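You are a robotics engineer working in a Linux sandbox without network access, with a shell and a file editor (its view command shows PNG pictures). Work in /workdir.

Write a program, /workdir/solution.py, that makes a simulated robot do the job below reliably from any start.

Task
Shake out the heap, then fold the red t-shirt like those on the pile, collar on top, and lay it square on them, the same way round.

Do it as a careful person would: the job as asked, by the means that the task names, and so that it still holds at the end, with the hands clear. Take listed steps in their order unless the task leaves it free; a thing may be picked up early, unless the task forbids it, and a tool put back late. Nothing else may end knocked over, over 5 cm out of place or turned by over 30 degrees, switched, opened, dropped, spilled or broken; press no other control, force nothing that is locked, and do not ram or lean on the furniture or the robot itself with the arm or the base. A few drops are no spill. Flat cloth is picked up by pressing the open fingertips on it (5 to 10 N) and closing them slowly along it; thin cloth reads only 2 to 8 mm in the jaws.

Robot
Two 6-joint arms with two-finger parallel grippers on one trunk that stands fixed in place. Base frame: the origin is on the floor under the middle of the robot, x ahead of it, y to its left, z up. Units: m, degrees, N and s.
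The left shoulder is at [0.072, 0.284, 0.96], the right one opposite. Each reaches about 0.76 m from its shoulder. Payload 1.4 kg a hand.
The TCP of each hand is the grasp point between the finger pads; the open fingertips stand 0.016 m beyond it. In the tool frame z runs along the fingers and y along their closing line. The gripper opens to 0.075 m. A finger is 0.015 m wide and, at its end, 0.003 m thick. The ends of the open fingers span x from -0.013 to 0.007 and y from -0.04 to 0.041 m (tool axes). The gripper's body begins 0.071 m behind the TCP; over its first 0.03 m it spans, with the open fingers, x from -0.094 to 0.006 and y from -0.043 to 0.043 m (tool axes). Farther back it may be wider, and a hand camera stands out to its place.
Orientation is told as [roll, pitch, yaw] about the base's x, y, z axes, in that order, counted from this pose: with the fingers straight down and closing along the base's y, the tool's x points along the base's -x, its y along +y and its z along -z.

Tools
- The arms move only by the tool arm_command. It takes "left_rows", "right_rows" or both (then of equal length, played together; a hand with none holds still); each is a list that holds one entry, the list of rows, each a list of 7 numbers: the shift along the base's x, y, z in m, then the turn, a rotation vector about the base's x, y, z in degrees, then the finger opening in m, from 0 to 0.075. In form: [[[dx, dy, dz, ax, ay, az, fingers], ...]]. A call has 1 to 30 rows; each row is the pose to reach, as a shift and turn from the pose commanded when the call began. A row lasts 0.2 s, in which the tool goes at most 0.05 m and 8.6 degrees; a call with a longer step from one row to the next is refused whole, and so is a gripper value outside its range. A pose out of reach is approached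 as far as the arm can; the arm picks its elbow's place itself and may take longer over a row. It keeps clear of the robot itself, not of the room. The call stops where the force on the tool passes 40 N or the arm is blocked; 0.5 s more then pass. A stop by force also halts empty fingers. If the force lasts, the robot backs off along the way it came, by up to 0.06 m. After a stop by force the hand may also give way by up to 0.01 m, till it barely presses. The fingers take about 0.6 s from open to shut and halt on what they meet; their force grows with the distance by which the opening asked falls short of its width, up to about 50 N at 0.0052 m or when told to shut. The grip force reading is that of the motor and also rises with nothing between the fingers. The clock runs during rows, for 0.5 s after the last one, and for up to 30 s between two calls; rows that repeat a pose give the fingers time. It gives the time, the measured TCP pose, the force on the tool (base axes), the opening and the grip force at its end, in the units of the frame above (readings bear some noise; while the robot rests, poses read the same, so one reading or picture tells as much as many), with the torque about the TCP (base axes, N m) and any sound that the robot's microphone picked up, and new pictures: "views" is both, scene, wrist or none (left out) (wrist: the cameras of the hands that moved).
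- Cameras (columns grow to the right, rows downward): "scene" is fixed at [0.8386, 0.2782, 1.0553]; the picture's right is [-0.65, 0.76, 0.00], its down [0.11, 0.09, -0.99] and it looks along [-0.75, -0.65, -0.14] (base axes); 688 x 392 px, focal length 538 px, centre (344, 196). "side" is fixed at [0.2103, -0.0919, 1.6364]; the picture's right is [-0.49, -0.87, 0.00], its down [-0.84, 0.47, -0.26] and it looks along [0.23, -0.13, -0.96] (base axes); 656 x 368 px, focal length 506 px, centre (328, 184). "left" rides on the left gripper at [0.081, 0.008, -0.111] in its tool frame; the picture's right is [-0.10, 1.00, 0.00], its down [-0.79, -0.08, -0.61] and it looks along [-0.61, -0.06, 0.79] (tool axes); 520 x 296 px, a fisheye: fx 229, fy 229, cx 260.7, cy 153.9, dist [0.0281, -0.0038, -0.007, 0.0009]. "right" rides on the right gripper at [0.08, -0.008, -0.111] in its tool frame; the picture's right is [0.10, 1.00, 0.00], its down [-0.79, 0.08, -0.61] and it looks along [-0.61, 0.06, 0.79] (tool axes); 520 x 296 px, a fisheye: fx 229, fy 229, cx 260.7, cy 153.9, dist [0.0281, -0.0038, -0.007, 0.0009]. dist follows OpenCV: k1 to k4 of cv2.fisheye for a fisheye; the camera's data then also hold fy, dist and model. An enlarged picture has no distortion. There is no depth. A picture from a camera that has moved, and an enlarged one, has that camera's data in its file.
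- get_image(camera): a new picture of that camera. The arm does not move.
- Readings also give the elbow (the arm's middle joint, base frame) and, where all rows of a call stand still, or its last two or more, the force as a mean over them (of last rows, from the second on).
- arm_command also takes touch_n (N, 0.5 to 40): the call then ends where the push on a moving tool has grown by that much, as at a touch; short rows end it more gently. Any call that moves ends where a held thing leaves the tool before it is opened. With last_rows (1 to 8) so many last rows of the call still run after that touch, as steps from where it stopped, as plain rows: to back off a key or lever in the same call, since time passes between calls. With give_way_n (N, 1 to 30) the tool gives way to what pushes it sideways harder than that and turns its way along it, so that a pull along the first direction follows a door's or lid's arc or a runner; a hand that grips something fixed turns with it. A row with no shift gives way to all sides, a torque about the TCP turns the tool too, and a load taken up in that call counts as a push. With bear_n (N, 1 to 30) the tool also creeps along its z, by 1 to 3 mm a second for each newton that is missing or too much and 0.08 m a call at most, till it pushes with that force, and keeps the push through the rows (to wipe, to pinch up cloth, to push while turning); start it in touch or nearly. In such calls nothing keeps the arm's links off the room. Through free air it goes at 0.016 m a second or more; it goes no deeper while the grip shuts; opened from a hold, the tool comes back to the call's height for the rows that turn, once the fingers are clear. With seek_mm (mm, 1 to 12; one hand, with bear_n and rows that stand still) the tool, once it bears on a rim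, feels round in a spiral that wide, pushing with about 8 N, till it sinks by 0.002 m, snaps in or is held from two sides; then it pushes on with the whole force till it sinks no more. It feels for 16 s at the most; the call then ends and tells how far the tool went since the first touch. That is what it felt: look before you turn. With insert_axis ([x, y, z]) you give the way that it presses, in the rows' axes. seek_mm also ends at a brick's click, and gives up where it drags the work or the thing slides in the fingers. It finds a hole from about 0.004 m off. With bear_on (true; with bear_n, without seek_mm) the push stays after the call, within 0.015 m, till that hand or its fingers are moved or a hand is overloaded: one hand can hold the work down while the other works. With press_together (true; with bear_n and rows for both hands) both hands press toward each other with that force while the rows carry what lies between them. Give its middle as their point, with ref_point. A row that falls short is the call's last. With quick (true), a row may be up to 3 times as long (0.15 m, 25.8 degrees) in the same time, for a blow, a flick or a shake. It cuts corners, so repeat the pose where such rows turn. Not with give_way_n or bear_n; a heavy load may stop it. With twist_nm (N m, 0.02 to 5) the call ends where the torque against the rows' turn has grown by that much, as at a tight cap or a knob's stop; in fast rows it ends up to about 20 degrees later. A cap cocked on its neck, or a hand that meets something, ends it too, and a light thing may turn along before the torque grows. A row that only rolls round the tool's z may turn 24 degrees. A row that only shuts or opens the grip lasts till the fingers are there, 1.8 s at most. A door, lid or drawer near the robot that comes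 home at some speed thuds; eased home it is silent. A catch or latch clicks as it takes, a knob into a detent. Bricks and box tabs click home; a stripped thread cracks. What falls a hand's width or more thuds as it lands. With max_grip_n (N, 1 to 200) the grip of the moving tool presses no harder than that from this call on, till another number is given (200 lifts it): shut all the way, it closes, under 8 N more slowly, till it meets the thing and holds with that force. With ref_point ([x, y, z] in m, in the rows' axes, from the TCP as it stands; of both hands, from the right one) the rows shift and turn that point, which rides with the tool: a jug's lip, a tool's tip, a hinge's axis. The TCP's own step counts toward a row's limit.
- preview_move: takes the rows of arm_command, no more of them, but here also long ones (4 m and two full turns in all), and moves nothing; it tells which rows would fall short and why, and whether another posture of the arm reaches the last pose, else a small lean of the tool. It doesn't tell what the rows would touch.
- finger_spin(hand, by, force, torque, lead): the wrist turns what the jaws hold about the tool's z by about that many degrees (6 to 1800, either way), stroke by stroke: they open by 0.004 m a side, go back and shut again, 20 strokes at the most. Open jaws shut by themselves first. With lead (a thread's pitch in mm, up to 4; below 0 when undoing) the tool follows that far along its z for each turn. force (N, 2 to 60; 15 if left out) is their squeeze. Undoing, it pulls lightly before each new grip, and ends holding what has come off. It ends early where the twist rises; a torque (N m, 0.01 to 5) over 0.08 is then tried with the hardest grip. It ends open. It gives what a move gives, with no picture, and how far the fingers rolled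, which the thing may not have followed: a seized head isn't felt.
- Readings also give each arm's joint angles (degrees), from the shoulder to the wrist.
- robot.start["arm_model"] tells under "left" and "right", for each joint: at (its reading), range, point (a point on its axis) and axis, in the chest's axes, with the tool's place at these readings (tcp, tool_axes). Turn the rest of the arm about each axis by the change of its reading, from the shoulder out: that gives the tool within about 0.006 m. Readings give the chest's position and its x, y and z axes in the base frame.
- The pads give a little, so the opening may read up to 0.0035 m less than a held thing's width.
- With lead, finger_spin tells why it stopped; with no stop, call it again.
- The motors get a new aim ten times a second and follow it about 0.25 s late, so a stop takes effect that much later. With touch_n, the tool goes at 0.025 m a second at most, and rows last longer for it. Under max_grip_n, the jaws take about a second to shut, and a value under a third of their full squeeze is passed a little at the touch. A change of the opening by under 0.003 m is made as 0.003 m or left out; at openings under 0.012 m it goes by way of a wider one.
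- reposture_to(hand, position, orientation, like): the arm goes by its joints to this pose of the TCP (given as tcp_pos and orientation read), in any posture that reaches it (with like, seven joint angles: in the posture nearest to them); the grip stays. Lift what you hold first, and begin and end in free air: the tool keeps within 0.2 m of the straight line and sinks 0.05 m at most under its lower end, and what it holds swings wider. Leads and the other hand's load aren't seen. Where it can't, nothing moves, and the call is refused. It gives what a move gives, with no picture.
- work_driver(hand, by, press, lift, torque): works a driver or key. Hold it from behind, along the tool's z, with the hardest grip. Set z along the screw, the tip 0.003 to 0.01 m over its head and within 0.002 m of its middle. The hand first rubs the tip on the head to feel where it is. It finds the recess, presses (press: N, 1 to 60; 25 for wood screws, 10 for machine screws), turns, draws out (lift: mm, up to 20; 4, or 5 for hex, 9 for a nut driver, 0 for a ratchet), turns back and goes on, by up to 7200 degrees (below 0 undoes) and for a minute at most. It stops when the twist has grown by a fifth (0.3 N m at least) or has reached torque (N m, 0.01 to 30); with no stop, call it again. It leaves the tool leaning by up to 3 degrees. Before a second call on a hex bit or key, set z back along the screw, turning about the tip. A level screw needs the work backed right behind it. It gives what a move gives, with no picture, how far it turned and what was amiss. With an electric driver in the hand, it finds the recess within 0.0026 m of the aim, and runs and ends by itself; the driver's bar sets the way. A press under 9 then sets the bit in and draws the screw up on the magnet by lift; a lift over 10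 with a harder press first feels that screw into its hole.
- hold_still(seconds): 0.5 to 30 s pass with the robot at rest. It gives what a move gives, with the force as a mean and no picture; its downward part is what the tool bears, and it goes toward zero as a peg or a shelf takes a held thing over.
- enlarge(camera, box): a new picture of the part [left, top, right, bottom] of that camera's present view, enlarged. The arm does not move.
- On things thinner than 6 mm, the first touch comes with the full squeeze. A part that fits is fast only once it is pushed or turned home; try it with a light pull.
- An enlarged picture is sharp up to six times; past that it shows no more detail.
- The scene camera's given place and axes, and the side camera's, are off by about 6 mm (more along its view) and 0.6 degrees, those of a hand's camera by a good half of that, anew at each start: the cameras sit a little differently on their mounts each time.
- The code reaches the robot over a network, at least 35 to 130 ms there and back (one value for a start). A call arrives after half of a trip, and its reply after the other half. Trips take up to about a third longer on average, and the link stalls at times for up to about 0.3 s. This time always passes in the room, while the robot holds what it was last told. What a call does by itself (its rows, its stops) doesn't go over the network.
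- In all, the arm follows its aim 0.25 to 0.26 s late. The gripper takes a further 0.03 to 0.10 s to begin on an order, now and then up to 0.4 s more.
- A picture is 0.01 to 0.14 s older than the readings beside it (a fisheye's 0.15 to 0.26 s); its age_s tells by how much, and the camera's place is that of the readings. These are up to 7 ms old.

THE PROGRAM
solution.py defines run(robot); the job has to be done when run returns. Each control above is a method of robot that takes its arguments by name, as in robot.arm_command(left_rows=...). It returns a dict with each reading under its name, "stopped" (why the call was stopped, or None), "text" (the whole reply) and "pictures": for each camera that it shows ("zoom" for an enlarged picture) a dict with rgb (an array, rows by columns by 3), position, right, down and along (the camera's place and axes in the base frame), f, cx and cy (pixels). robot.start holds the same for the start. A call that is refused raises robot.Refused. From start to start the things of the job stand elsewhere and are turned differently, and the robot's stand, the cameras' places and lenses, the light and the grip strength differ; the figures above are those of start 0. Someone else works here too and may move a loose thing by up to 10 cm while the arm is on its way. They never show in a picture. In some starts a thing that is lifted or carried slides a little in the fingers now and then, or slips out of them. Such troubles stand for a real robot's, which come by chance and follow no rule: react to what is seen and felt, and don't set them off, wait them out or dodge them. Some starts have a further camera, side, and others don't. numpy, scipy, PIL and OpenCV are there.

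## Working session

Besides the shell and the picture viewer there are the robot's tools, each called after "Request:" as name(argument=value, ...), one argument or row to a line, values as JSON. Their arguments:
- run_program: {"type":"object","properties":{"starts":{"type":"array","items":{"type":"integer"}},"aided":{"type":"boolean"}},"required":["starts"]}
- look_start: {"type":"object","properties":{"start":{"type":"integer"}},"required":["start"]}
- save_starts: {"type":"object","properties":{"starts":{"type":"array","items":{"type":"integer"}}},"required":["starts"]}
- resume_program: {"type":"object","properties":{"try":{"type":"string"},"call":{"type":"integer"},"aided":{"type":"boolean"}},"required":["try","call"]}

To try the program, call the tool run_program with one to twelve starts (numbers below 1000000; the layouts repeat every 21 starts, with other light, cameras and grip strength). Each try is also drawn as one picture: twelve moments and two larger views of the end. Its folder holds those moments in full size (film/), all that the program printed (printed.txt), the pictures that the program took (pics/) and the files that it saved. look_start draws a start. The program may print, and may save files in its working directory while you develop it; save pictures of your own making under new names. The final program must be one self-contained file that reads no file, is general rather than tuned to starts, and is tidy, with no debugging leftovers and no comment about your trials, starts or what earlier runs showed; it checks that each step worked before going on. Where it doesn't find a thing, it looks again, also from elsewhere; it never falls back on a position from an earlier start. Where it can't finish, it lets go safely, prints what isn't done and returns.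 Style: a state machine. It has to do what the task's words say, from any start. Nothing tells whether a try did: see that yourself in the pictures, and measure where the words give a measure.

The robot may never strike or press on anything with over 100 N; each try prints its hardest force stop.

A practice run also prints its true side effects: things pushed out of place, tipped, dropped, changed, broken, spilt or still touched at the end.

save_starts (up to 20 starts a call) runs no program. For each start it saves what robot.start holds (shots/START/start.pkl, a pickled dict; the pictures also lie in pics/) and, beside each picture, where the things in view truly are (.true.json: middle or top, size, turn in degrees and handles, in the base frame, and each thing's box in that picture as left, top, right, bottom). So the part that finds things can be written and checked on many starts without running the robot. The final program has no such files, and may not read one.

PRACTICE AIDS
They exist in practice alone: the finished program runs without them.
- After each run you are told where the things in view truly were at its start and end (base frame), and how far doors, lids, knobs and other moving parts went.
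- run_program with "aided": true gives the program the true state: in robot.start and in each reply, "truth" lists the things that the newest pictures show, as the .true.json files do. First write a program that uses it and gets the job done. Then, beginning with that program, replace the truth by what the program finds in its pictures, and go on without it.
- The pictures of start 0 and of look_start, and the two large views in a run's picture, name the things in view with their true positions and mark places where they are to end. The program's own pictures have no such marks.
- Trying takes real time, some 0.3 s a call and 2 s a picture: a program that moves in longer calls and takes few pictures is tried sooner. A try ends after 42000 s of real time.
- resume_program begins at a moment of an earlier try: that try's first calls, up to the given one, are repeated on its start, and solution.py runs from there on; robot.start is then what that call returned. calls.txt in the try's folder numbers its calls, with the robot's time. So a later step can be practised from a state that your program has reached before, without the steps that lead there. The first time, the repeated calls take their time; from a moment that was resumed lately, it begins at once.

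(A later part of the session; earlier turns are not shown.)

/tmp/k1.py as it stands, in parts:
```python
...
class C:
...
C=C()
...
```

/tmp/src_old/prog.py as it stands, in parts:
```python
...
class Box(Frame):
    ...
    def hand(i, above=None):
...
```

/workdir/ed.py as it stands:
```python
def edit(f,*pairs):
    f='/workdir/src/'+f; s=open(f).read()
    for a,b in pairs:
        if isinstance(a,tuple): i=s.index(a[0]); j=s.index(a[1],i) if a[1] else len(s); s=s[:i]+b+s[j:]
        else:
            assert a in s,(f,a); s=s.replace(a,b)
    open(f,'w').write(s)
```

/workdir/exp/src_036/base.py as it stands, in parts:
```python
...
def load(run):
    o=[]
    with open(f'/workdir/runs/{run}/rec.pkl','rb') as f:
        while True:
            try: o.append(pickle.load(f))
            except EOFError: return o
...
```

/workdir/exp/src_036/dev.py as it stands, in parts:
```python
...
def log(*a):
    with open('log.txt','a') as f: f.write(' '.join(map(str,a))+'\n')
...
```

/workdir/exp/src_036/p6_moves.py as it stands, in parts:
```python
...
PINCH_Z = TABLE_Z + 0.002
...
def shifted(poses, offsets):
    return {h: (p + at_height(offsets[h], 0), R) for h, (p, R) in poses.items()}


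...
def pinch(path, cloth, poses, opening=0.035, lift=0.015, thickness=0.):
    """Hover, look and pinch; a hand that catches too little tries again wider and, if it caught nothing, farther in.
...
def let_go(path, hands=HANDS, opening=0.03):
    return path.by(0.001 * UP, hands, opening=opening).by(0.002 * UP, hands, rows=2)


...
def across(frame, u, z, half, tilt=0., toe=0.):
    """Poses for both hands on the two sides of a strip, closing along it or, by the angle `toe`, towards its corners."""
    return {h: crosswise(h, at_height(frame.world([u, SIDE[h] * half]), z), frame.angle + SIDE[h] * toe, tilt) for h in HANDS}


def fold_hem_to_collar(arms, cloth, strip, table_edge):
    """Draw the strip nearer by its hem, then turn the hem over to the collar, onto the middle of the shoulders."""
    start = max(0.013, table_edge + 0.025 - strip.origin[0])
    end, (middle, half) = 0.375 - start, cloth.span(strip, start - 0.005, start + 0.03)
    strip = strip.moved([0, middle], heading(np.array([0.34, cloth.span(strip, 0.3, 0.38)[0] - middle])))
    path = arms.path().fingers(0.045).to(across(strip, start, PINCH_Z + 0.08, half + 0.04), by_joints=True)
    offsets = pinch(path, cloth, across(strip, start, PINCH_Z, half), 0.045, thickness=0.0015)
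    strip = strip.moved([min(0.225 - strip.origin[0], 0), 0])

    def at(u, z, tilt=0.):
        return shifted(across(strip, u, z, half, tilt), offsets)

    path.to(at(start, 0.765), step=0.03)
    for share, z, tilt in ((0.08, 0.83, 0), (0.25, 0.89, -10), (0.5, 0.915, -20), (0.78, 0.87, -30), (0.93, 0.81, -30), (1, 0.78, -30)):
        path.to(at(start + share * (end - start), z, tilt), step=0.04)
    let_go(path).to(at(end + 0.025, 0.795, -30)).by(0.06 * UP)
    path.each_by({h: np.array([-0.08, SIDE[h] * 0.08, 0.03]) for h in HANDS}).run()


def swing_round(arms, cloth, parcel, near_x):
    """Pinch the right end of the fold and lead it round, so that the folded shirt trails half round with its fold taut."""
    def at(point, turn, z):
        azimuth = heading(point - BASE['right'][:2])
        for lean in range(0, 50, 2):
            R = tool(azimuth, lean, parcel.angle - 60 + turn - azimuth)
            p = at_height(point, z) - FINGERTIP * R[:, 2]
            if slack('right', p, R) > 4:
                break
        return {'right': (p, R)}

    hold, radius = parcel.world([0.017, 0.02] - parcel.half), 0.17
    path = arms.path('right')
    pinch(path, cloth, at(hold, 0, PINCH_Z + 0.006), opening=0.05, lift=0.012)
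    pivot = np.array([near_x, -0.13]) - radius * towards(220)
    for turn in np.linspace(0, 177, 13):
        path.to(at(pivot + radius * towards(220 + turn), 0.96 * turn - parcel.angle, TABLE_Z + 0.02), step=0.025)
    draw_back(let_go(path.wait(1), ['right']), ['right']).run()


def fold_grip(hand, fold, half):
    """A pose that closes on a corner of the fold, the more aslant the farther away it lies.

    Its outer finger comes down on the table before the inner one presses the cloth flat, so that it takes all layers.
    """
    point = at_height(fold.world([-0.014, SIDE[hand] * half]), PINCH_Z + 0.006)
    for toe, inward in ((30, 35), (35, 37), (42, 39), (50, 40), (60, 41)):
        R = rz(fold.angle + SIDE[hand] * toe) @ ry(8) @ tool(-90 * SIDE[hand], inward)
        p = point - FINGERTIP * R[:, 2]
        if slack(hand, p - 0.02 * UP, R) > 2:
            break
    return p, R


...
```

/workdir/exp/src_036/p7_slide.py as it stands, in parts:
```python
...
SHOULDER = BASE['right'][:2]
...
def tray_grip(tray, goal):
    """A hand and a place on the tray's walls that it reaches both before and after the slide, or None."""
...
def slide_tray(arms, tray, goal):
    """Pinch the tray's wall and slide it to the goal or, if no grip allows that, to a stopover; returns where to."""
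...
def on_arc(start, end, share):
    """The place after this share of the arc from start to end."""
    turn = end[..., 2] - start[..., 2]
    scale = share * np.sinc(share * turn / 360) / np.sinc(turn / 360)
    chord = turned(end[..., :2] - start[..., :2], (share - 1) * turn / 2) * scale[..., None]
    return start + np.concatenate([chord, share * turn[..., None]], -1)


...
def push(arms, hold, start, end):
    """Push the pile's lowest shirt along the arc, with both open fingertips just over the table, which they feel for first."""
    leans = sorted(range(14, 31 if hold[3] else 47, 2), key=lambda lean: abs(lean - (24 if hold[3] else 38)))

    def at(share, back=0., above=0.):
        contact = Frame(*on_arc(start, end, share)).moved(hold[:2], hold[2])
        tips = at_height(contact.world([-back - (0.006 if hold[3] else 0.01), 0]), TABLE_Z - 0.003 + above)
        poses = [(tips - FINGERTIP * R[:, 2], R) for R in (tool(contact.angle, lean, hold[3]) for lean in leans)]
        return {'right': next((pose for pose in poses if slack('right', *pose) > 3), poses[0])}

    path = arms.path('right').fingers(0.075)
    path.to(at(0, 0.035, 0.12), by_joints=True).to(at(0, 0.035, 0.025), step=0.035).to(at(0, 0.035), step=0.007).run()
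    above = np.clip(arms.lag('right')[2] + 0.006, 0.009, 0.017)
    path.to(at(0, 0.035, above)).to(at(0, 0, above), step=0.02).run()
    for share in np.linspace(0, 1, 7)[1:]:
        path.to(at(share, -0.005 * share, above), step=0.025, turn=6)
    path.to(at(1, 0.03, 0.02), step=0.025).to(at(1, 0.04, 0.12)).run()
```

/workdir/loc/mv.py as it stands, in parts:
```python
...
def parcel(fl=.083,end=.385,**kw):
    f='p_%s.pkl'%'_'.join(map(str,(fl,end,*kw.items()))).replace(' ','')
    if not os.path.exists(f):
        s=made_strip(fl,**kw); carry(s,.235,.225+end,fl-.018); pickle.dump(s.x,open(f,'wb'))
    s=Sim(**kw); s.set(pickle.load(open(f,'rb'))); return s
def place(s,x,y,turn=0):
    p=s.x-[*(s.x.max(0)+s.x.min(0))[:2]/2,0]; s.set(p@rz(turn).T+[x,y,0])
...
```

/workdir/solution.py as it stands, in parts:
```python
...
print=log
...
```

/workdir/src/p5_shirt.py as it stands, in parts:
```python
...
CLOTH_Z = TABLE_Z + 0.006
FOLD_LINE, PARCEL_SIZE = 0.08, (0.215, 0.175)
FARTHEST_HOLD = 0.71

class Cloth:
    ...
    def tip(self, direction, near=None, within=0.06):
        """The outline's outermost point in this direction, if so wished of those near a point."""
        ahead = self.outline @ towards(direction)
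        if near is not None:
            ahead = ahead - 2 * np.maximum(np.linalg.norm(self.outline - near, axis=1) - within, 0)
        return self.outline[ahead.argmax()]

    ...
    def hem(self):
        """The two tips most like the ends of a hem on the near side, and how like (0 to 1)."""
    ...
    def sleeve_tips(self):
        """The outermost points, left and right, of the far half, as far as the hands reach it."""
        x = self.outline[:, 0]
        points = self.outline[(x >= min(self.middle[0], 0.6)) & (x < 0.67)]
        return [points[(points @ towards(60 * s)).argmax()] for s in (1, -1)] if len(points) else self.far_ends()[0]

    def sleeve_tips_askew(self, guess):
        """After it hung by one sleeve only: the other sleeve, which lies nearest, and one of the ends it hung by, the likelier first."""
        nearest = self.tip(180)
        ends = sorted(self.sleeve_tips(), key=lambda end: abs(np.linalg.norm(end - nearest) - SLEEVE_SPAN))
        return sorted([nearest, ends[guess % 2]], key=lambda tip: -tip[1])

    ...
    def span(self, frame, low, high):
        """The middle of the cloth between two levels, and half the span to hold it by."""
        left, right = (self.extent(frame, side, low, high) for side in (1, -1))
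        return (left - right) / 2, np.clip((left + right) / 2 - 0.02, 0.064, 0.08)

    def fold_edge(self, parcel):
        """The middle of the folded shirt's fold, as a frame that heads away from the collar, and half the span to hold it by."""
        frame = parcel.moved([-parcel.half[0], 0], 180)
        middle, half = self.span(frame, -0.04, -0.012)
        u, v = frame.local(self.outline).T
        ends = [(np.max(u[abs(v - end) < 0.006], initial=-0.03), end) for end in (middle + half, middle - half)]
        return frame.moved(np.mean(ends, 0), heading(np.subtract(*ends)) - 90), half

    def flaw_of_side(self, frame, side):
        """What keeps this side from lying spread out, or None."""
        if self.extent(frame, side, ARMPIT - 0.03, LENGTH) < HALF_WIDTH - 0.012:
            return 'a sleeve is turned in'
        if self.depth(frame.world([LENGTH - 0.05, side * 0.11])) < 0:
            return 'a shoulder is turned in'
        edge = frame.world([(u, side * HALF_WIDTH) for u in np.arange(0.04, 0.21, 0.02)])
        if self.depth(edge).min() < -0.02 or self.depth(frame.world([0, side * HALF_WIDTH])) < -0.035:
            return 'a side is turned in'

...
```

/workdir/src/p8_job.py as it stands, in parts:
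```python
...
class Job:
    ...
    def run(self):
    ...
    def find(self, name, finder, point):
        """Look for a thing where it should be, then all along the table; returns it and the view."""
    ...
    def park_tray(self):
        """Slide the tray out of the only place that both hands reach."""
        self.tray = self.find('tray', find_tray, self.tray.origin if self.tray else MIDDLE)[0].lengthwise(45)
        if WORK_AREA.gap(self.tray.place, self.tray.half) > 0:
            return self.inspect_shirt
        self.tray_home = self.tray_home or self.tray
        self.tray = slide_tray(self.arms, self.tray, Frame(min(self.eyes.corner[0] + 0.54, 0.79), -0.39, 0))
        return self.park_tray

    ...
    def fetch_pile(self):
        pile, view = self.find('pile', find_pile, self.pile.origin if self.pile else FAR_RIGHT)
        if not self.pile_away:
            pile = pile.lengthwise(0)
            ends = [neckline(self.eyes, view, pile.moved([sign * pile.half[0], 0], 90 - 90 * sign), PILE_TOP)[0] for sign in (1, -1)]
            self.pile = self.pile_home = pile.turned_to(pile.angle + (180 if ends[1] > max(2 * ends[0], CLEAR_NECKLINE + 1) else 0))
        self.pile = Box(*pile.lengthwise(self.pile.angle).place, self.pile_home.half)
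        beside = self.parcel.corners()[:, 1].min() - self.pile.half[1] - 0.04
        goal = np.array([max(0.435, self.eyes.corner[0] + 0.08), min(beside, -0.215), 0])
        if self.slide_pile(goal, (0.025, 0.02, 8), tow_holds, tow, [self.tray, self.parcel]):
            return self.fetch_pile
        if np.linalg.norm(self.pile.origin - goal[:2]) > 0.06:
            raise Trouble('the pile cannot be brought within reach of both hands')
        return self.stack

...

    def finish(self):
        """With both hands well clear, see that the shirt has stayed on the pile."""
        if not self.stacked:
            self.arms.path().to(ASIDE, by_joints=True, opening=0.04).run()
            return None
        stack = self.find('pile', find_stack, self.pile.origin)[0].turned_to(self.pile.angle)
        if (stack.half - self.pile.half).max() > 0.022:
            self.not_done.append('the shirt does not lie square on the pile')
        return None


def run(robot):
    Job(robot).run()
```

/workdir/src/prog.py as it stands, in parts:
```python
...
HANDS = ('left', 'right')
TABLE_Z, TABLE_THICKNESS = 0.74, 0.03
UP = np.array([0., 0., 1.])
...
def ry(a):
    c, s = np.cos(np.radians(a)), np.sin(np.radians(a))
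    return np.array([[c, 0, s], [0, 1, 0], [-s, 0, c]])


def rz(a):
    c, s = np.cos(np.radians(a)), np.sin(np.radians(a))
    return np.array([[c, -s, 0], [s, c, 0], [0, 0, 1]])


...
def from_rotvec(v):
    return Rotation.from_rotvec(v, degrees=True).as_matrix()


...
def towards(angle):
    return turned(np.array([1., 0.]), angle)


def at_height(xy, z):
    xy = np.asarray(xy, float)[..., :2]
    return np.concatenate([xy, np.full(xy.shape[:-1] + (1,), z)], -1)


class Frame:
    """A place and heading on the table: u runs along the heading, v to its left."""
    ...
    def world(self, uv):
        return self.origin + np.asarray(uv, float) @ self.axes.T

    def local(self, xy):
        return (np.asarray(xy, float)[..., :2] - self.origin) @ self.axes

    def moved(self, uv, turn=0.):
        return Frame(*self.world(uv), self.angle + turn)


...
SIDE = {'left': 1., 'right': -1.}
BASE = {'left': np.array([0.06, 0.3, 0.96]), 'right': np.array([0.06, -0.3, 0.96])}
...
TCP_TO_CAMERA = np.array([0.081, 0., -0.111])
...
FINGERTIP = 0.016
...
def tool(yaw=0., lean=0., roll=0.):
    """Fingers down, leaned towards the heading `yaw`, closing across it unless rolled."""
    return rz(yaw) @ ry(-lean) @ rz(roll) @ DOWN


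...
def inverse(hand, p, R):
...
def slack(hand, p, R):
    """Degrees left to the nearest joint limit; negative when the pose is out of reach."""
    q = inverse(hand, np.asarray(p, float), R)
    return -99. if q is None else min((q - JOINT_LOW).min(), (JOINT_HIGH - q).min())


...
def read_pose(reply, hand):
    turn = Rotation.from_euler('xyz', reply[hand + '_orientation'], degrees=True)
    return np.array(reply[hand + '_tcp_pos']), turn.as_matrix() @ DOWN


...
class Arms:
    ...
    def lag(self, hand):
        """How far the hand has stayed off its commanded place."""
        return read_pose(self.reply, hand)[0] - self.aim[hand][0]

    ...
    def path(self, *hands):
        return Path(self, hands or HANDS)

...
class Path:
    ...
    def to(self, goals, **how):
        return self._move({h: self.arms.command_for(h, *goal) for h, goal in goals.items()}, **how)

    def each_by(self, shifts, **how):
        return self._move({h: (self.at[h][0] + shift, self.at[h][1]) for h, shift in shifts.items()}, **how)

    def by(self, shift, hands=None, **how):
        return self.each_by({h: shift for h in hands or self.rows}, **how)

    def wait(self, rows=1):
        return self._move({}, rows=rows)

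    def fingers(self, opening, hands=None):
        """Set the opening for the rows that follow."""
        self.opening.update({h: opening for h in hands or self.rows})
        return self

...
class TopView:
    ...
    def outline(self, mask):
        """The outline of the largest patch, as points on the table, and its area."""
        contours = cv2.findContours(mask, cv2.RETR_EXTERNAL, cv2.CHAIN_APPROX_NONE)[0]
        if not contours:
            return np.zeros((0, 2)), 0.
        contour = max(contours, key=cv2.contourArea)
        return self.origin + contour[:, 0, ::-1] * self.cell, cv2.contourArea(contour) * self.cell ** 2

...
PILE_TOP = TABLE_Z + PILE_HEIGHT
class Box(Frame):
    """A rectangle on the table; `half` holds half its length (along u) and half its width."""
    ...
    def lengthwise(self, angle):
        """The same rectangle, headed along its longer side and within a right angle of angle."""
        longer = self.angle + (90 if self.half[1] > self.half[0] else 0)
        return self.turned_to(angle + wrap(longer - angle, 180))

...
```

```bash
cd /workdir; cat loc/t8.py; cat loc/mv.py | head -80; cat fake.py; cat src/dev.py; cat build_dev.py; cat ed.py
```

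```text
from t5 import *
def openend(s,inset=.022,rot=-85,over=0,comb=True,half=.064):
    X=s.x[:,0].min(); m=s.x[s.x[:,0]<X+.05,1]; y=(m.max()+m.min())/2; take(s,X+inset,y,half,r=.02); L=np.ptp(s.x[:,0])-inset; px,py=s.pile; nx=px-.105
    way(s,[(X+inset,y,.03,-60),(X+.06,y,.12,-85),(X+L*.5,y,.042+L+.03,-90),(nx+.01,py,.042+L+.03,-90)],half); s.move(.2); s.snap('hang')
    way(s,[(nx+.01,py,.042+L-.01,-90)],half,.1)
    way(s,[(nx+.01+(L-.025+over)*np.sin(np.radians(a))**1.35,py,.072+(L-.04)*abs(np.cos(np.radians(a)))**1.35,-90+(rot+90)*a/90) for a in(20,40,60,78,90)],half); s.move(.2)
    if comb:
        p=s.held['l'][2]; way(s,[(p[0]+.015,py,p[2]-.005,-140)],half)
    s.drop(); s.move(.5)
if __name__=='__main__':
    go([(f'c{c} e{e} {k}',R%(c,e)+f'openend(s,{k})') for c in(.027,.02) for e,k in((.405,''),(.405,'comb=0'),(.42,''),(.405,'over=.015'))])
from cl import *
import pickle,os
def ry(a): return Rot.from_euler('y',a,degrees=True).as_matrix()
def rz(a): return Rot.from_euler('z',a,degrees=True).as_matrix()
def rx(a): return Rot.from_euler('x',a,degrees=True).as_matrix()
S={'l':1,'r':-1}
def both(s,T,x,y,z,half,tilt=0,toe=0): s.move(T,{k:([x,y+g*half,z],rz(g*toe)@ry(-tilt)) for k,g in S.items()})
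def path(s,pts,y,half,speed=.2,toe=0):
    for x,z,t in pts:
        p=s.held['l'][2]; both(s,max(np.linalg.norm(p-[x,y+half,z])/speed,.1),x,y,z,half,t,toe)
def squeeze(s,k=.55):
    for h in s.held.values(): h[1][:,2]=(h[1][:,2]-h[1][:,2].mean())*k
def take(s,x,y,half,r=.017,idx=None):
    for k,g in S.items():
        p=np.array([x,y+g*half,0]); i=np.where(np.linalg.norm((s.x-p)[:,:2],axis=1)<r)[0]; p[2]=s.x[i,2].mean(); s.grab(k,p,idx=i)
def made_strip(fl=.083,x0=.225,**kw):
    s=Sim(**kw); u,v,z=strip(s,fl); s.set(np.c_[x0+u,v,z+.003]); s.move(.6); return s
def carry(s,x0,x1,half,top=.17,turn=-170):
    take(s,x0,0,half); L=x1-x0
    path(s,[(x0+L*a,z*top/.175+.012,turn*a) for a,z in((.08,.09),(.25,.15),(.5,.175),(.78,.13),(.93,.07))]+[(x1,.035,turn)],0,half); s.move(.2); s.drop(); s.move(.5)
def parcel(fl=.083,end=.385,**kw):
    f='p_%s.pkl'%'_'.join(map(str,(fl,end,*kw.items()))).replace(' ','')
    if not os.path.exists(f):
        s=made_strip(fl,**kw); carry(s,.235,.225+end,fl-.018); pickle.dump(s.x,open(f,'wb'))
    s=Sim(**kw); s.set(pickle.load(open(f,'rb'))); return s
def place(s,x,y,turn=0):
    p=s.x-[*(s.x.max(0)+s.x.min(0))[:2]/2,0]; s.set(p@rz(turn).T+[x,y,0])
def report(s,name):
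    x,uv=s.x,s.uv; c=[np.argmin(np.linalg.norm(uv-p,axis=1)) for p in((0,.162),(0,-.162),(.43,0))]; n=x[c[2]]
    print(name,'size %.3f %.3f %.3f'%tuple(np.ptp(x,axis=0)),'hem corners',np.round(x[c[:2]]-n,3).tolist(),'box',np.round([*x.min(0)[:2],*x.max(0)[:2]],3).tolist(),flush=True)
def flip_lay(s,toe=0,snap=True,speed=.2):
    X=s.x[:,0].max(); m=s.x[s.x[:,0]>X-.04,1]; y=(m.max()+m.min())/2; half=max(np.ptp(m)/2-.02,.06); take(s,X-.014,y,half); L=np.ptp(s.x[:,0])
    path(s,[(X-.04,.13,-60),(X-.1,.23,-85),(X-.08,.28,-90)],y,half,speed); px,py=s.pile; cx=px+L/2
    path(s,[(cx+.02,.042+L+.025,-90)],py,half,speed,toe); s.move(.2); s.snap('hang'); report(s,'hang')
    path(s,[(cx+.015,.042+L-.02,-90)],py,half,.1,toe); s.move(.3)
    path(s,[(cx+.015-(L-.0)*np.sin(np.radians(a))**1.35,.042+.016+(L-.036)*abs(np.cos(np.radians(a)))**1.35,-90+2*a-90*a/90-180*a/90+0) for a in(20,40,60,78,90)],py,half,.15)
    s.move(.3); s.drop(); s.move(.5); s.snap('laid'); report(s,'laid')
"""Kinematic stand-in to catch crashes and unreachable rows: python3 fake.py RUN:CALL ..."""
import sys,os,pickle,runpy,re,json,glob; sys.path.insert(0,'/workdir/src')
from dev import *
import prog; from prog import *
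sys.path.insert(0,'/workdir'); from coll import arm_gap,body_gap
class Fake:
    class Refused(Exception): pass
    def __init__(s,spec):
        T={}; run,c=spec.split(':'); L=load(run); L=L[:int(c)+1] if int(c)>=0 else L; s.start={}; pics={}
        for _,_,_,r in L:
            s.start.update(r); pics.update(r.get('pictures',{}))
            for t in r.get('truth',[]): T[t['name']]=t
        pics.setdefault('zoom',pics['scene']); s.start['pictures']=pics
        s.start['truth']=list(T.values()); s.start['stopped']=None; s.start['text']=''; s.r=dict(s.start); s.t0=s.r['t']; s.p={h:read_pose(s.r,h) for h in HANDS}; s.bad=[]; s.close=[]; s.n=0
    def arm_command(s,**kw):
        r=s.r=dict(s.r); s.n+=1; seq={h:[s.p[h]]*31 for h in HANDS}
        for h in HANDS:
            if h+'_rows' not in kw: continue
            rows=np.array(kw[h+'_rows'][0]); k=3 if kw.get('quick') else 1; prev=np.zeros(7)
            for i,w in enumerate(rows):
                assert np.linalg.norm(w[:3]-prev[:3])<=.05*k and np.linalg.norm(to_rotvec(from_rotvec(w[3:6])@from_rotvec(prev[3:6]).T))<=8.6*k,('step',h); prev=w
                p,R=s.p[h][0]+w[:3],from_rotvec(w[3:6])@s.p[h][1]
                seq[h][i]=(p,R)
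                if slack(h,p,R)<0: s.bad.append((s.n,h,i,p,inverse(h,p,R)))
            s.p[h]=p,R; r[h+'_tcp_pos']=list(p); r[h+'_orientation']=list(Rotation.from_matrix(R@DOWN).as_euler('xyz',degrees=True)); r[h+'_gripper_width']=max(w[6],.004)
        ok=[i for i in range(len(rows)) if all(inverse(h,*seq[h][i]) is not None for h in HANDS)]
        if ok:
            g=min((arm_gap({h:seq[h][i] for h in HANDS}),i) for i in ok); b=min((body_gap(h,*seq[h][i]),i,h) for i in ok for h in HANDS)
            if g[0]<.055 or b[0]<.015: s.close.append(f'call {s.n} arm {g[0]:.3f}@{g[1]} body {b[0]:.3f}@{b[1]}{b[2][0]}')
        r['t']=r['t']+.2*len(rows)+.6; return r
    def __getattr__(s,n): return lambda **kw:s.r
if __name__=='__main__':
  for spec in sys.argv[1:]:
    n=re.search(r'(\d+)(:-?\d+)?$',spec).group(1); d=f'/tmp/fake_start{n}'; os.makedirs(d,exist_ok=True); os.chdir(d); os.system('rm -f *'); f=Fake(spec)
    if os.path.exists('/tmp/patch.py'): exec(open('/tmp/patch.py').read())
    try: runpy.run_path('/workdir/solution.py')['run'](f)
    except Exception as e:
        import traceback; print(n,[l.strip()[:130] for l in traceback.format_exc().splitlines() if "File" in l or "Error" in l or 'Trouble' in l][-5:])
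    print(spec,'t %.0f'%(f.r['t']-f.t0),len(f.bad),f.bad[:3],f.close)
import sys,time,pickle,re,os
sys.path.insert(0,'/workdir/src')
import numpy as np, cv2
np.set_printoptions(precision=3,suppress=True,linewidth=200)
def log(*a):
    with open('log.txt','a') as f: f.write(' '.join(map(str,a))+'\n')
def start_no(): return int(re.search(r'start(\d+)',os.getcwd()).group(1))
class Rec:
    """Dev wrapper: logs and keeps every reply."""
    def __init__(s,robot):
        s._r=robot; s.start=robot.start; s.Refused=robot.Refused; s.n=0; s.T={}; s.job=None; s.dump('start',{},robot.start)
    def dump(s,name,kw,r):
        for t in r.get('truth',[]): s.T[t['name']]=t
        with open('rec.pkl','ab') as f: pickle.dump((s.n,name,kw,r),f)
    def __getattr__(s,name):
        def call(**kw):
            t=time.time(); r=getattr(s._r,name)(**kw); s.n+=1; s.dump(name,kw,r)
            if name=='arm_command':
                extra=[l for l in r['text'].split('\n') if l and not l.startswith(('t:','left_','right_','chest','left joint','right joint'))]
                o=f"#{s.n} t{r['t']:.1f} {time.time()-t:.0f}s"
                for h in('left','right'):
                    if h+'_rows' in kw: o+=f" | {h[0]} {np.array(r[h+'_tcp_pos'])} F{np.array(r[h+'_force']).round().astype(int)} w{r[h+'_gripper_width']*1000:.1f} g{r[h+'_grip_force']:.0f}"
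                log(o,r['stopped'] or '',*extra)
                for t in r.get('truth',[]):
                    if not kw.get('views'): break
                    if t['name'].startswith('red'): log('     truth red',t.get('centre'),t.get('own_corners'),t.get('neck'),t.get('lies_open'),t.get('top_z'))
                    else: log('     truth',t['name'][:13],t.get('centre'),t.get('yaw'),t.get('tilt'))
            return r
        return call
def load(run):
    o=[]
    with open(f'/workdir/runs/{run}/rec.pkl','rb') as f:
        while True:
            try: o.append(pickle.load(f))
            except EOFError: return o
def picture(top): return (np.clip(top.rgb[::-1,::-1,::-1],0,1.4)*180).astype(np.uint8).copy()
def px(top,p): return (np.array(top.rgb.shape[1::-1])-1-((np.asarray(p)[...,:2]-top.origin)/top.cell)[...,::-1]).round().astype(np.int32)
def sheet(ims,cols,out='/workdir/view/a.jpg'):
    H=max(i.shape[0] for i in ims); W=max(i.shape[1] for i in ims); ims=[np.pad(i,((0,H-i.shape[0]),(0,W-i.shape[1]),(0,0))) for i in ims]
    while len(ims)%cols: ims.append(np.zeros_like(ims[0]))
    cv2.imwrite(out,np.vstack([np.hstack(ims[i:i+cols]) for i in range(0,len(ims),cols)]))
"""build_dev.py TAIL : solution.py = program + logging harness in one file"""
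import sys,re
prog=open('/workdir/src/prog.py').read().replace("def run(robot):\n    Job(robot).run()\n","")
dev=open('/workdir/src/dev.py').read(); dev=dev[:dev.index('def load(')].replace("sys.path.insert(0,'/workdir/src')\n","")
h=open('/workdir/src/harness.py').read(); h=h[h.index('prog.print=log'):h.index('def old_calibration')]
h=h.replace('prog.print=log','print=log').replace('getattr(prog,name)','globals()[name]').replace('setattr(prog,name,g)','globals()[name]=g')
for a,b in(('def offset(','def _spy_offset('),('Cloth.offset=offset','Cloth.offset=_spy_offset'),('def take(','def _spy_take('),('Side.take=take','Side.take=_spy_take'),('def body(','def _spy_body('),('Cloth.body=body','Cloth.body=_spy_body')): h=h.replace(a,b)
open('/workdir/solution.py','w').write(prog+dev+h+sys.argv[1].replace('\\n','\n')+'\n')
def edit(f,*pairs):
    f='/workdir/src/'+f; s=open(f).read()
    for a,b in pairs:
        if isinstance(a,tuple): i=s.index(a[0]); j=s.index(a[1],i) if a[1] else len(s); s=s[:i]+b+s[j:]
        else:
            assert a in s,(f,a); s=s.replace(a,b)
    open(f,'w').write(s)
```

```bash
cd /workdir; cat /tmp/g4.py; python3 /tmp/g4.py 036 170,179,168,172 | cut -c1-220; grep -n "slide_tray\|find_tray" runs/036_start181/log.txt | cut -c1-200
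```

```text
import sys,cv2,numpy as np
sys.path.insert(0,'/workdir')
from tops import *
for s in sys.argv[2].split(','):
    R=f'{sys.argv[1]}_start{s}'; L=open(f'/workdir/runs/{R}/log.txt').read().split('\n'); rec=load(R); calls=[]
    for i,l in enumerate(L):
        if l.startswith('  > push'): calls.append([int(m[1:].split()[0]) for m in L[i+1:i+6] if m.startswith('#')])
    if not calls: continue
    (n,E,v),=surveys(R,[calls[0][0]-1]); je=E.joint_errors['right']; print(s,'errors',np.round(je,1))
    for c in calls:
        try: k=next(k for k in c if len(rec[k][2].get('right_rows',[[]])[0])>9 and k>c[0]+1)
        except StopIteration: continue
        p0,R0=read_pose(rec[k-1][3],'right'); rows=np.array(rec[k][2]['right_rows'][0]); o=[]
        for r in (rows[0],rows[(len(rows)-5)//2],rows[-6]):
            p,Rr=p0+r[:3],from_rotvec(r[3:6])@R0; q=inverse('right',p,Rr)
            if q is None: continue
            tp,tR=forward('right',q+je); tips=[tp+tR@[0,y,.016] for y in(-.04,.04)]
            o.append('r%.2f nom %.0f est %s'%(np.linalg.norm((p-BASE['right'])[:2]),1000*((p+Rr[:,2]*.016)[2]-.74),[int(1000*(t[2]-.74)) for t in tips]))
        print('  ',k,' | '.join(o))
170 errors [-0.8  2.2 -2.3  3.8 -0.1 -4.5]
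   89 r0.39 nom 5 est [-2, 5] | r0.39 nom 5 est [-3, 4] | r0.41 nom 6 est [-5, 3]
   93 r0.44 nom 12 est [8, 0] | r0.49 nom 13 est [7, -1] | r0.54 nom 13 est [6, -1]
   97 r0.50 nom 28 est [21, 14] | r0.53 nom 29 est [20, 14] | r0.56 nom 29 est [20, 13]
   101 r0.51 nom 25 est [12, 12] | r0.57 nom 26 est [12, 10] | r0.62 nom 27 est [11, 9]
179 errors [ 0.3  0.9 -1.1  1.4  1.  -2.6]
   135 r0.38 nom 4 est [2, 5] | r0.38 nom 4 est [1, 5] | r0.41 nom 4 est [1, 5]
   141 r0.40 nom 6 est [7, 2] | r0.42 nom 6 est [7, 2] | r0.43 nom 7 est [7, 2]
   145 r0.43 nom 8 est [8, 3] | r0.50 nom 8 est [8, 2] | r0.57 nom 9 est [8, 2]
   149 r0.55 nom 25 est [20, 17] | r0.60 nom 25 est [20, 17] | r0.63 nom 26 est [20, 16]
   153 r0.62 nom 24 est [20, 17] | r0.63 nom 24 est [21, 17] | r0.64 nom 24 est [20, 16]
168 errors [ 0.3  0.4 -0.2  0.8  1.2 -1.8]
   117 r0.40 nom 2 est [2, 4] | r0.39 nom 2 est [1, 4] | r0.40 nom 3 est [1, 4]
   121 r0.43 nom 5 est [5, 2] | r0.45 nom 5 est [5, 2] | r0.46 nom 5 est [5, 1]
   125 r0.47 nom 13 est [12, 9] | r0.49 nom 13 est [12, 9] | r0.50 nom 13 est [12, 9]
172 errors [-0.2  1.1 -1.2  1.7  0.5  2.6]
   145 r0.41 nom 3 est [1, 2] | r0.37 nom 3 est [1, 2] | r0.38 nom 4 est [0, 2]
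   149 r0.40 nom 6 est [4, 2] | r0.44 nom 7 est [3, 2] | r0.50 nom 8 est [2, 1]
   153 r0.54 nom 19 est [13, 13] | r0.59 nom 20 est [12, 13] | r0.62 nom 20 est [12, 13]
5:    find_tray . . -> Box([ 0.491  0.1   83.542] [0.251 0.193])
6:  > slide_tray . Box([ 0.491  0.1   83.542] [0.251 0.193]) Frame([ 0.79 -0.39  0.  ])
12:    find_tray . . -> Box([ 0.811 -0.383  3.941] [0.257 0.196])
273:    find_tray . . -> Box([ 0.81  -0.383  3.774] [0.257 0.196])
274:  > slide_tray . Box([ 0.81  -0.383  3.774] [0.257 0.196]) Box([ 0.491  0.1   83.542] [0.251 0.193])
280:    find_tray . . -> Box([ 0.516  0.063 77.151] [0.253 0.194])
281:  > slide_tray . Box([ 0.516  0.063 77.151] [0.253 0.194]) Box([ 0.491  0.1   83.542] [0.251 0.193])
287:    find_tray . . -> Box([ 0.515  0.075 76.705] [0.252 0.194])
288:  > slide_tray . Box([ 0.515  0.075 76.705] [0.252 0.194]) Box([ 0.491  0.1   83.542] [0.251 0.193])
294:    find_tray . . -> Box([ 0.515  0.078 77.626] [0.252 0.194])
295:  > slide_tray . Box([ 0.515  0.078 77.626] [0.252 0.194]) Box([ 0.491  0.1   83.542] [0.251 0.193])
301:    find_tray . . -> Box([ 0.517  0.08  77.64 ] [0.253 0.194])
302:  > slide_tray . Box([ 0.517  0.08  77.64 ] [0.253 0.194]) Box([ 0.491  0.1   83.542] [0.251 0.193])
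308:    find_tray . . -> Box([ 0.518  0.082 79.009] [0.252 0.194])
309:  > slide_tray . Box([ 0.518  0.082 79.009] [0.252 0.194]) Box([ 0.491  0.1   83.542] [0.251 0.193])
```

```bash
cd /workdir; cat > /tmp/g5.py <<'E'
import sys,numpy as np
sys.path.insert(0,'/workdir')
from tops import *
for s in sys.argv[2].split(','):
    R=f'{sys.argv[1]}_start{s}'; L=open(f'/workdir/runs/{R}/log.txt').read().split('\n'); rec=load(R); calls=[]
    for i,l in enumerate(L):
        if l.startswith('  > push'):
            c=[]
            for m in L[i+1:]:
                if not m.startswith('#'): break
                c.append(int(m[1:].split()[0]))
            calls.append(c)
    # commanded pose
    aim={}; cur=read_pose(rec[0][3],'right')
    for n,name,kw,r in rec:
        if name=='arm_command' and 'right_rows' in kw:
            w=np.array(kw['right_rows'][0][-1]); cur=(cur[0]+w[:3],from_rotvec(w[3:6])@cur[1])
            if r['stopped'] or 'out of reach' in r['text']: cur=read_pose(r,'right')
        aim[n]=cur
    print(s)
    for c in calls:
        o=[]
        for k in c[:-1]:
            p,Rr=read_pose(rec[k][3],'right'); a,Ra=aim[k]
            o.append('#%d cmd %.0f meas %.0f Fz %.0f'%(k,1000*((a+.016*Ra[:,2])[2]-.74),1000*((p+.016*Rr[:,2])[2]-.74),rec[k][3]['right_force'][2]))
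        p,Rr=aim[c[-2]]; print('  r%.2f lean %.0f roll%s '%(np.linalg.norm((p-BASE['right'])[:2]),np.degrees(np.arccos(-Rr[2,2])),'180' if Rr[2,0]>0 else '0'),' | '.join(o))
E
python3 /tmp/g5.py 036 170,179,168,172,175,176,181 | cut -c1-200
```

```text
170
  r0.40 lean 24 roll180  #87 cmd -1 meas 3 Fz 1 | #88 cmd 9 meas 4 Fz -2
  r0.44 lean 38 roll0  #91 cmd 0 meas 8 Fz 4 | #92 cmd 15 meas 12 Fz -1
  r0.49 lean 38 roll0  #95 cmd 1 meas 24 Fz 7 | #96 cmd 19 meas 28 Fz 3
  r0.50 lean 38 roll0  #99 cmd 3 meas 17 Fz 7 | #100 cmd 20 meas 25 Fz 2
179
  r0.39 lean 24 roll180  #133 cmd -3 meas 2 Fz 1 | #134 cmd 8 meas 4 Fz -1
  r0.40 lean 38 roll0  #138 cmd 10 meas 16 Fz 0 | #139 cmd -2 meas 4 Fz 3 | #140 cmd 10 meas 6 Fz -1
  r0.43 lean 38 roll0  #143 cmd -2 meas 5 Fz 4 | #144 cmd 11 meas 8 Fz 0
  r0.53 lean 38 roll0  #147 cmd -0 meas 11 Fz 2 | #148 cmd 17 meas 25 Fz 1
  r0.61 lean 38 roll0  #151 cmd -1 meas 11 Fz 3 | #152 cmd 16 meas 24 Fz 2
168
  r0.41 lean 24 roll180  #115 cmd -3 meas 2 Fz 1 | #116 cmd 8 meas 2 Fz -1
  r0.43 lean 38 roll0  #119 cmd -3 meas 3 Fz 2 | #120 cmd 9 meas 5 Fz -1
  r0.47 lean 38 roll0  #123 cmd -2 meas 4 Fz 2 | #124 cmd 11 meas 13 Fz 2
172
  r0.42 lean 24 roll180  #143 cmd -2 meas 1 Fz 2 | #144 cmd 7 meas 3 Fz -2
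  r0.39 lean 38 roll0  #147 cmd -2 meas 4 Fz 4 | #148 cmd 10 meas 6 Fz -1
  r0.52 lean 38 roll0  #151 cmd -0 meas 8 Fz 4 | #152 cmd 14 meas 19 Fz 1
175
  r0.40 lean 24 roll180  #113 cmd -2 meas 5 Fz -0 | #114 cmd 11 meas 6 Fz -2
  r0.40 lean 38 roll0  #117 cmd 11 meas 13 Fz 1 | #118 cmd -2 meas 6 Fz 4 | #119 cmd 12 meas 9 Fz -2
  r0.48 lean 38 roll0  #122 cmd -1 meas 8 Fz 4 | #123 cmd 14 meas 14 Fz 2
176
  r0.41 lean 24 roll180  #88 cmd -5 meas 7 Fz 4 | #89 cmd 12 meas 8 Fz -1
  r0.41 lean 38 roll0  #92 cmd 0 meas 6 Fz 2 | #93 cmd -6 meas 3 Fz 4 | #94 cmd 9 meas 4 Fz -1
  r0.47 lean 38 roll0  #97 cmd -7 meas 3 Fz 3 | #98 cmd 8 meas 4 Fz -2
181
  r0.40 lean 24 roll180  #127 cmd -2 meas 7 Fz 3 | #128 cmd 13 meas 7 Fz -3
  r0.38 lean 38 roll0  #131 cmd 4 meas 8 Fz 2 | #132 cmd -2 meas 7 Fz 5 | #133 cmd 13 meas 8 Fz -1
  r0.45 lean 38 roll0  #136 cmd -2 meas 7 Fz 6 | #137 cmd 13 meas 16 Fz 3
```

```bash
cd /workdir; cat > /tmp/ed37a.py <<'E'
import sys; sys.path.insert(0,'/workdir')
from ed import edit
edit('p5_shirt.py',
 ("FOLD_LINE, PARCEL_SIZE = 0.08, (0.215, 0.175)\nFARTHEST_HOLD = 0.71","FOLD_LINE, PARCEL_SIZE = 0.085, (0.215, 0.18)\nFARTHEST_HOLD, FARTHEST_PINCH = 0.71, 0.66"),
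 (("        x = self.outline[:, 0]\n","    def sleeve_tips_askew"),
'''        def tip(hand):
            too_far = np.linalg.norm(self.outline - BASE[hand][:2], axis=1) - FARTHEST_PINCH
            too_near = min(self.middle[0], 0.6) - self.outline[:, 0]
            return self.outline[(self.outline @ towards(60 * SIDE[hand]) - 9 * np.maximum(too_far, too_near).clip(0)).argmax()]

        return [tip(hand) for hand in HANDS]

'''),
 (("    def fold_edge(self","    def flaw_of_side"),
'''    def open_end(self, parcel):
        """The middle of the folded shirt's shoulders, as a frame that heads for its fold, and half the span to hold it by."""
        frame = parcel.moved([parcel.half[0], 0], 180)
        middle, half = self.span(frame, 0.015, 0.05)
        u, v = frame.local(self.outline).T
        return frame.moved([np.min(u[abs(abs(v - middle) - half) < 0.006], initial=0.02), middle]), half

'''))
edit('p6_moves.py',
 ("end, (middle, half) = 0.375 - start,","end, (middle, half) = 0.385 - start,"),
 (("    def at(u, z, tilt=0.):\n        return shifted(across(strip, u, z, half, tilt), offsets)","def swing_round"),
'''    def at(u, z, tilt=0., wider=0.005):
        return shifted(across(strip, u, z, half + wider, tilt), offsets)

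    path.to(at(start, 0.765, wider=0.), step=0.03)
    for share, z, tilt in ((0.08, 0.83, 0), (0.25, 0.89, -10), (0.5, 0.915, -20), (0.78, 0.87, -30), (0.93, 0.81, -30), (1, 0.772, -30)):
        path.to(at(start + share * (end - start), z, tilt), step=0.04)
    let_go(path).to(at(end + 0.045, 0.77, -30), step=0.02).by(0.07 * UP)
    path.each_by({h: np.array([-0.09, SIDE[h] * 0.08, 0.04]) for h in HANDS}).run()


'''),
 (("def fold_grip(",""),
'''def end_grip(hand, end, half, opening):
    """A pose that closes on a corner of the open end, from just outside the shoulder to beyond the hem.

    Its outer finger comes down on the table before the inner one presses the cloth flat, so that it takes all layers.
    The right hand stands more upright, which keeps its camera above the pile.
    """
    point = at_height(end.world([opening / 2 - 0.012, SIDE[hand] * half]), PINCH_Z + 0.003)
    for tilt in range(5, 40, 3):
        R = rz(end.angle - SIDE[hand] * 15) @ ry(-tilt) @ tool(-90 * SIDE[hand], 42 if hand == 'left' else 21)
        p = point - FINGERTIP * R[:, 2]
        if slack(hand, p - 0.015 * UP, R) > 2:
            break
    return p, R


def lay_on_pile(arms, cloth, parcel, pile):
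    """Lift the folded shirt by its open end, which keeps it shut, and lay it on the pile, the fold first and the collar up."""
    (end, half), length = cloth.open_end(parcel), 2 * parcel.half[0]
    opening, hanging = np.interp(length, [0.205, 0.225], [0.055, 0.07]), length - 0.025
    grips = {h: end_grip(h, end, half, opening) for h in HANDS}
    path = arms.path().fingers(opening).to({h: (p + [0, SIDE[h] * 0.03, 0.08], R) for h, (p, R) in grips.items()}, by_joints=True)
    offsets = pinch(path, cloth, grips, opening, lift=0.02, thickness=0.003)

    def at(frame, u, z, tilt=0., toe=0.):
        return shifted(across(frame, u, z, half + 0.006, tilt, toe), offsets)

    for u, height, toe in ((0.05, 0.1, -10), (0.11, 0.2, 0), (0.1, 0.29, 0)):
        path.to(at(end, u, TABLE_Z + height, 10, toe), step=0.04)
    fold = pile.moved([-length / 2 - 0.005, 0])
    path.to(at(fold, 0, PILE_TOP + hanging + 0.055, 10), step=0.04).wait(1).run()
    path.to(at(fold, 0, PILE_TOP + hanging - 0.01, 10), step=0.02).wait(2)
    for angle in (20, 40, 60, 78, 90):
        c, s = abs(np.cos(np.radians(angle))), np.sin(np.radians(angle))
        path.to(at(fold, (hanging - 0.005) * s ** 1.35, PILE_TOP + 0.024 + (hanging - 0.034) * c ** 1.35, -5), step=0.03)
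    path.wait(2).run()
    let_go(path, opening=0.03).to(at(fold, hanging + 0.04, PILE_TOP + 0.02, -5), step=0.015)
    path.to(at(fold, hanging + 0.05, PILE_TOP + 0.11)).each_by({'left': np.array([0, 0.12, 0.04])}).run()
'''))
edit('p7_slide.py',
 (("    def at(share, back=0., above=0.):","    for share in np.linspace(0, 1, 7)[1:]:\n        path.to(at(share, -0.005"),
'''    def contact(share):
        return Frame(*on_arc(start, end, share)).moved(hold[:2], hold[2])

    def sag(share):
        """How far the hand hangs below its command; far out, it stays above."""
        return np.interp(np.linalg.norm(contact(share).origin - SHOULDER), [0.4, 0.54], [0.003, -0.007])

    def at(share, back=0., above=0.):
        tips = at_height(contact(share).world([-back - (0.006 if hold[3] else 0.01), 0]), TABLE_Z + sag(share) + above)
        poses = [(tips - FINGERTIP * R[:, 2], R) for R in (tool(contact(share).angle, lean, hold[3]) for lean in leans)]
        return {'right': next((pose for pose in poses if slack('right', *pose) > 3), poses[0])}

    path = arms.path('right').fingers(0.075)
    path.to(at(0, 0.035, 0.12), by_joints=True).to(at(0, 0.035, 0.022), step=0.035).to(at(0, 0.035, -0.006), step=0.007).run()
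    above = np.clip(arms.lag('right')[2] + sag(0) - 0.001, 0.006, 0.014)
    path.to(at(0, 0.035, above)).to(at(0, 0, above), step=0.02).run()
'''))
edit('p8_job.py',
 ("max(0.435, self.eyes.corner[0] + 0.08)","max(0.415, self.eyes.corner[0] + 0.075)"),
 (("        home = self.tray_home\n","    def finish"),
'''        """Slide the tray back; where it has stayed a little short, aim that much beyond its place."""
        home = self.tray_home
        if not home:
            return self.finish
        self.tray = self.find('tray', find_tray, self.tray.origin)[0].lengthwise(45)
        short = home.origin - self.tray.origin
        if np.linalg.norm(short) < 0.024 + 0.003 * self.visits['return_tray'] and abs(self.tray.angle - home.angle) < 14:
            return self.finish
        beyond = Frame(*home.origin + 0.7 * short, home.angle)
        nearly_home = np.linalg.norm(short) < 0.06 and tray_grip(self.tray, beyond)
        self.tray = slide_tray(self.arms, self.tray, beyond if nearly_home else home)
        return self.return_tray

'''))
E
python3 /tmp/ed37a.py && python3 build.py && sed -i 's/fold_edge=lambda s,P:(P.moved(\[-P.half\[0\],0\],180),.064)/open_end=lambda s,P:(P.moved([P.half[0],0],180),.066)/; s/max(.42,e+.08)+DX/max(.415,e+.075)+DX/' /tmp/k1.py && python3 /tmp/k1.py lay half | cut -c1-250
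```

```text
hem_x 0.295
 half t 18  bad 0 [] []
 lay172 t 24  bad 0 [] []
 lay180 t 24  bad 0 [] []
 lay188 t 24  bad 0 [] []
hem_x 0.295
 half t 18  bad 0 [] []
 lay172 t 24  bad 0 [] []
 lay180 t 24  bad 0 [] []
 lay188 t 24  bad 0 [] []
hem_x 0.315
 half t 18  bad 0 [] []
 lay172 t 24  bad 0 [] []
 lay180 t 24  bad 0 [] []
 lay188 t 24  bad 0 [] []
hem_x 0.365
 half t 19  bad 0 [] []
 lay172 t 24  bad 0 [] []
 lay180 t 24  bad 0 [] []
 lay188 t 24  bad 0 [] []
hem_x 0.39
 half t 19  bad 0 [] []
 lay172 t 25  bad 0 [] []
 lay180 t 24  bad 0 [] []
 lay188 t 24  bad 0 [] []
```

```bash
cd /workdir; cat > /tmp/k12.py <<'E'
import sys; sys.argv=sys.argv[:1]
exec(open('/tmp/k1.py').read().split("if __name__")[0])
import prog
oc=prog.crosswise
def cw(hand,point,axis,tilt=0.):
    p,R=oc(hand,point,axis,tilt); M=rz(-axis)@R; z=M[:,2]
    print('  ',hand[0],np.round(point,3),'wish',tilt,'tilt %.0f inward %.0f'%(np.degrees(np.arctan2(z[0],-z[2])),np.degrees(np.arcsin(abs(z[1])))),'cam',np.round(p+R@TCP_TO_CAMERA,3),end='\n' if hand=='right' else ''); return p,R
prog.crosswise=cw
for e in (.25,.4):
    P=Box(max(.415,e+.075),-.22,2,[.102,.087]); pc=Box(max(.275,e-.03)+.2,.003,180,[.107,.085])
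    for h in HANDS:
        p,R=end_grip(h,C.open_end(pc)[0],.066,.06); print(h,p,inverse(h,p,R).round(),p+R@TCP_TO_CAMERA,R[:,1],R[:,2])
    lay_on_pile(A,C,pc,P)
E
python3 /tmp/k12.py
```

```text
left [0.388 0.08  0.757] [ 23.  37. 115.  16.  49. -80.] [0.42  0.21  0.785] [ 0.962 -0.258  0.087] [-0.111 -0.663 -0.74 ]
right [ 0.386 -0.069  0.76 ] [ 33.  37. 109.  23.  72. -71.] [ 0.41  -0.182  0.834] [-0.962 -0.258 -0.087] [-0.014  0.367 -0.93 ]
   l [0.418 0.075 0.84 ] wish 10 tilt 9 inward 35 cam [0.433 0.214 0.897]   r [ 0.418 -0.069  0.84 ] wish 10 tilt 9 inward 35 cam [ 0.433 -0.208  0.897]
   l [0.478 0.075 0.94 ] wish 10 tilt 9 inward 35 cam [0.469 0.214 0.997]   r [ 0.478 -0.069  0.94 ] wish 10 tilt 9 inward 35 cam [ 0.469 -0.208  0.997]
   l [0.468 0.075 1.03 ] wish 10 tilt 9 inward 35 cam [0.459 0.214 1.087]   r [ 0.468 -0.069  1.03 ] wish 10 tilt 9 inward 35 cam [ 0.459 -0.208  1.087]
   l [ 0.301 -0.152  1.026] wish 10 tilt 9 inward 35 cam [ 0.287 -0.013  1.083]   r [ 0.306 -0.296  1.026] wish 10 tilt 18 inward 30 cam [ 0.289 -0.43   1.092]
   l [ 0.301 -0.152  0.961] wish 10 tilt 9 inward 35 cam [ 0.287 -0.013  1.018]   r [ 0.306 -0.296  0.961] wish 10 tilt 9 inward 35 cam [ 0.301 -0.435  1.018]
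   l [ 0.344 -0.15   0.949] wish -5 tilt -6 inward 35 cam [ 0.345 -0.011  1.006]   r [ 0.349 -0.294  0.949] wish -5 tilt -3 inward 35 cam [ 0.357 -0.433  1.006]
   l [ 0.402 -0.148  0.914] wish -5 tilt -3 inward 35 cam [ 0.4   -0.009  0.972]   r [ 0.407 -0.292  0.914] wish -5 tilt -6 inward 35 cam [ 0.418 -0.431  0.971]
   l [ 0.452 -0.147  0.867] wish -5 tilt -3 inward 40 cam [ 0.449 -0.003  0.912]   r [ 0.457 -0.291  0.867] wish -5 tilt -6 inward 35 cam [ 0.468 -0.429  0.924]
   l [ 0.479 -0.146  0.825] wish -5 tilt -6 inward 45 cam [0.477 0.001 0.857]   r [ 0.484 -0.29   0.825] wish -5 tilt -6 inward 35 cam [ 0.495 -0.429  0.882]
   l [ 0.484 -0.146  0.806] wish -5 tilt -6 inward 45 cam [0.483 0.002 0.838]   r [ 0.489 -0.289  0.806] wish -5 tilt -6 inward 35 cam [ 0.5   -0.428  0.863]
   l [ 0.529 -0.144  0.802] wish -5 tilt -3 inward 55 cam [0.525 0.006 0.808]   r [ 0.534 -0.288  0.802] wish -5 tilt -6 inward 35 cam [ 0.545 -0.427  0.859]
   l [ 0.539 -0.144  0.892] wish 0.0 tilt 0 inward 60 cam [0.534 0.007 0.885]   r [ 0.544 -0.288  0.892] wish 0.0 tilt 6 inward 35 cam [ 0.543 -0.427  0.949]
left [0.483 0.08  0.757] [ 18.  53.  84.  36.  48. -86.] [0.515 0.21  0.785] [ 0.962 -0.258  0.087] [-0.111 -0.663 -0.74 ]
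right [ 0.481 -0.069  0.76 ] [ 27.  52.  80.  39.  71. -77.] [ 0.505 -0.182  0.834] [-0.962 -0.258 -0.087] [-0.014  0.367 -0.93 ]
   l [0.513 0.075 0.84 ] wish 10 tilt 9 inward 35 cam [0.528 0.214 0.897]   r [ 0.513 -0.069  0.84 ] wish 10 tilt 9 inward 35 cam [ 0.528 -0.208  0.897]
   l [0.573 0.075 0.94 ] wish 10 tilt 12 inward 35 cam [0.561 0.214 0.996]   r [ 0.573 -0.069  0.94 ] wish 10 tilt 12 inward 35 cam [ 0.561 -0.208  0.996]
   l [0.563 0.075 1.03 ] wish 10 tilt 21 inward 35 cam [0.542 0.214 1.084]   r [ 0.563 -0.069  1.03 ] wish 10 tilt 21 inward 35 cam [ 0.542 -0.208  1.084]
   l [ 0.361 -0.152  1.026] wish 10 tilt 9 inward 35 cam [ 0.347 -0.013  1.083]   r [ 0.366 -0.296  1.026] wish 10 tilt 15 inward 35 cam [ 0.356 -0.435  1.082]
   l [ 0.361 -0.152  0.961] wish 10 tilt 9 inward 35 cam [ 0.347 -0.013  1.018]   r [ 0.366 -0.296  0.961] wish 10 tilt 9 inward 35 cam [ 0.361 -0.435  1.018]
   l [ 0.404 -0.15   0.949] wish -5 tilt -6 inward 40 cam [ 0.403 -0.007  0.993]   r [ 0.409 -0.294  0.949] wish -5 tilt 0 inward 35 cam [ 0.414 -0.433  1.006]
   l [ 0.462 -0.148  0.914] wish -5 tilt -6 inward 50 cam [0.459 0.001 0.934]   r [ 0.467 -0.292  0.914] wish -5 tilt 0 inward 35 cam [ 0.472 -0.431  0.972]
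   l [ 0.512 -0.147  0.867] wish -5 tilt -3 inward 55 cam [0.507 0.004 0.873]   r [ 0.517 -0.291  0.867] wish -5 tilt 0 inward 35 cam [ 0.522 -0.43   0.924]
   l [ 0.539 -0.146  0.825] wish -5 tilt -3 inward 60 cam [0.533 0.005 0.818]   r [ 0.544 -0.29   0.825] wish -5 tilt 0 inward 35 cam [ 0.549 -0.429  0.882]
   l [ 0.544 -0.146  0.806] wish -5 tilt -3 inward 60 cam [0.539 0.005 0.799]   r [ 0.549 -0.289  0.806] wish -5 tilt -3 inward 35 cam [ 0.557 -0.428  0.863]
   l [ 0.589 -0.144  0.802] wish -5 tilt 27 inward 40 cam [ 0.564 -0.001  0.842]   r [ 0.594 -0.288  0.802] wish -5 tilt 9 inward 35 cam [ 0.59  -0.427  0.859]
   l [ 0.599 -0.144  0.892] wish 0.0 tilt 21 inward 60 cam [0.597 0.007 0.886]   r [ 0.604 -0.288  0.892] wish 0.0 tilt 15 inward 35 cam [ 0.594 -0.427  0.948]
```

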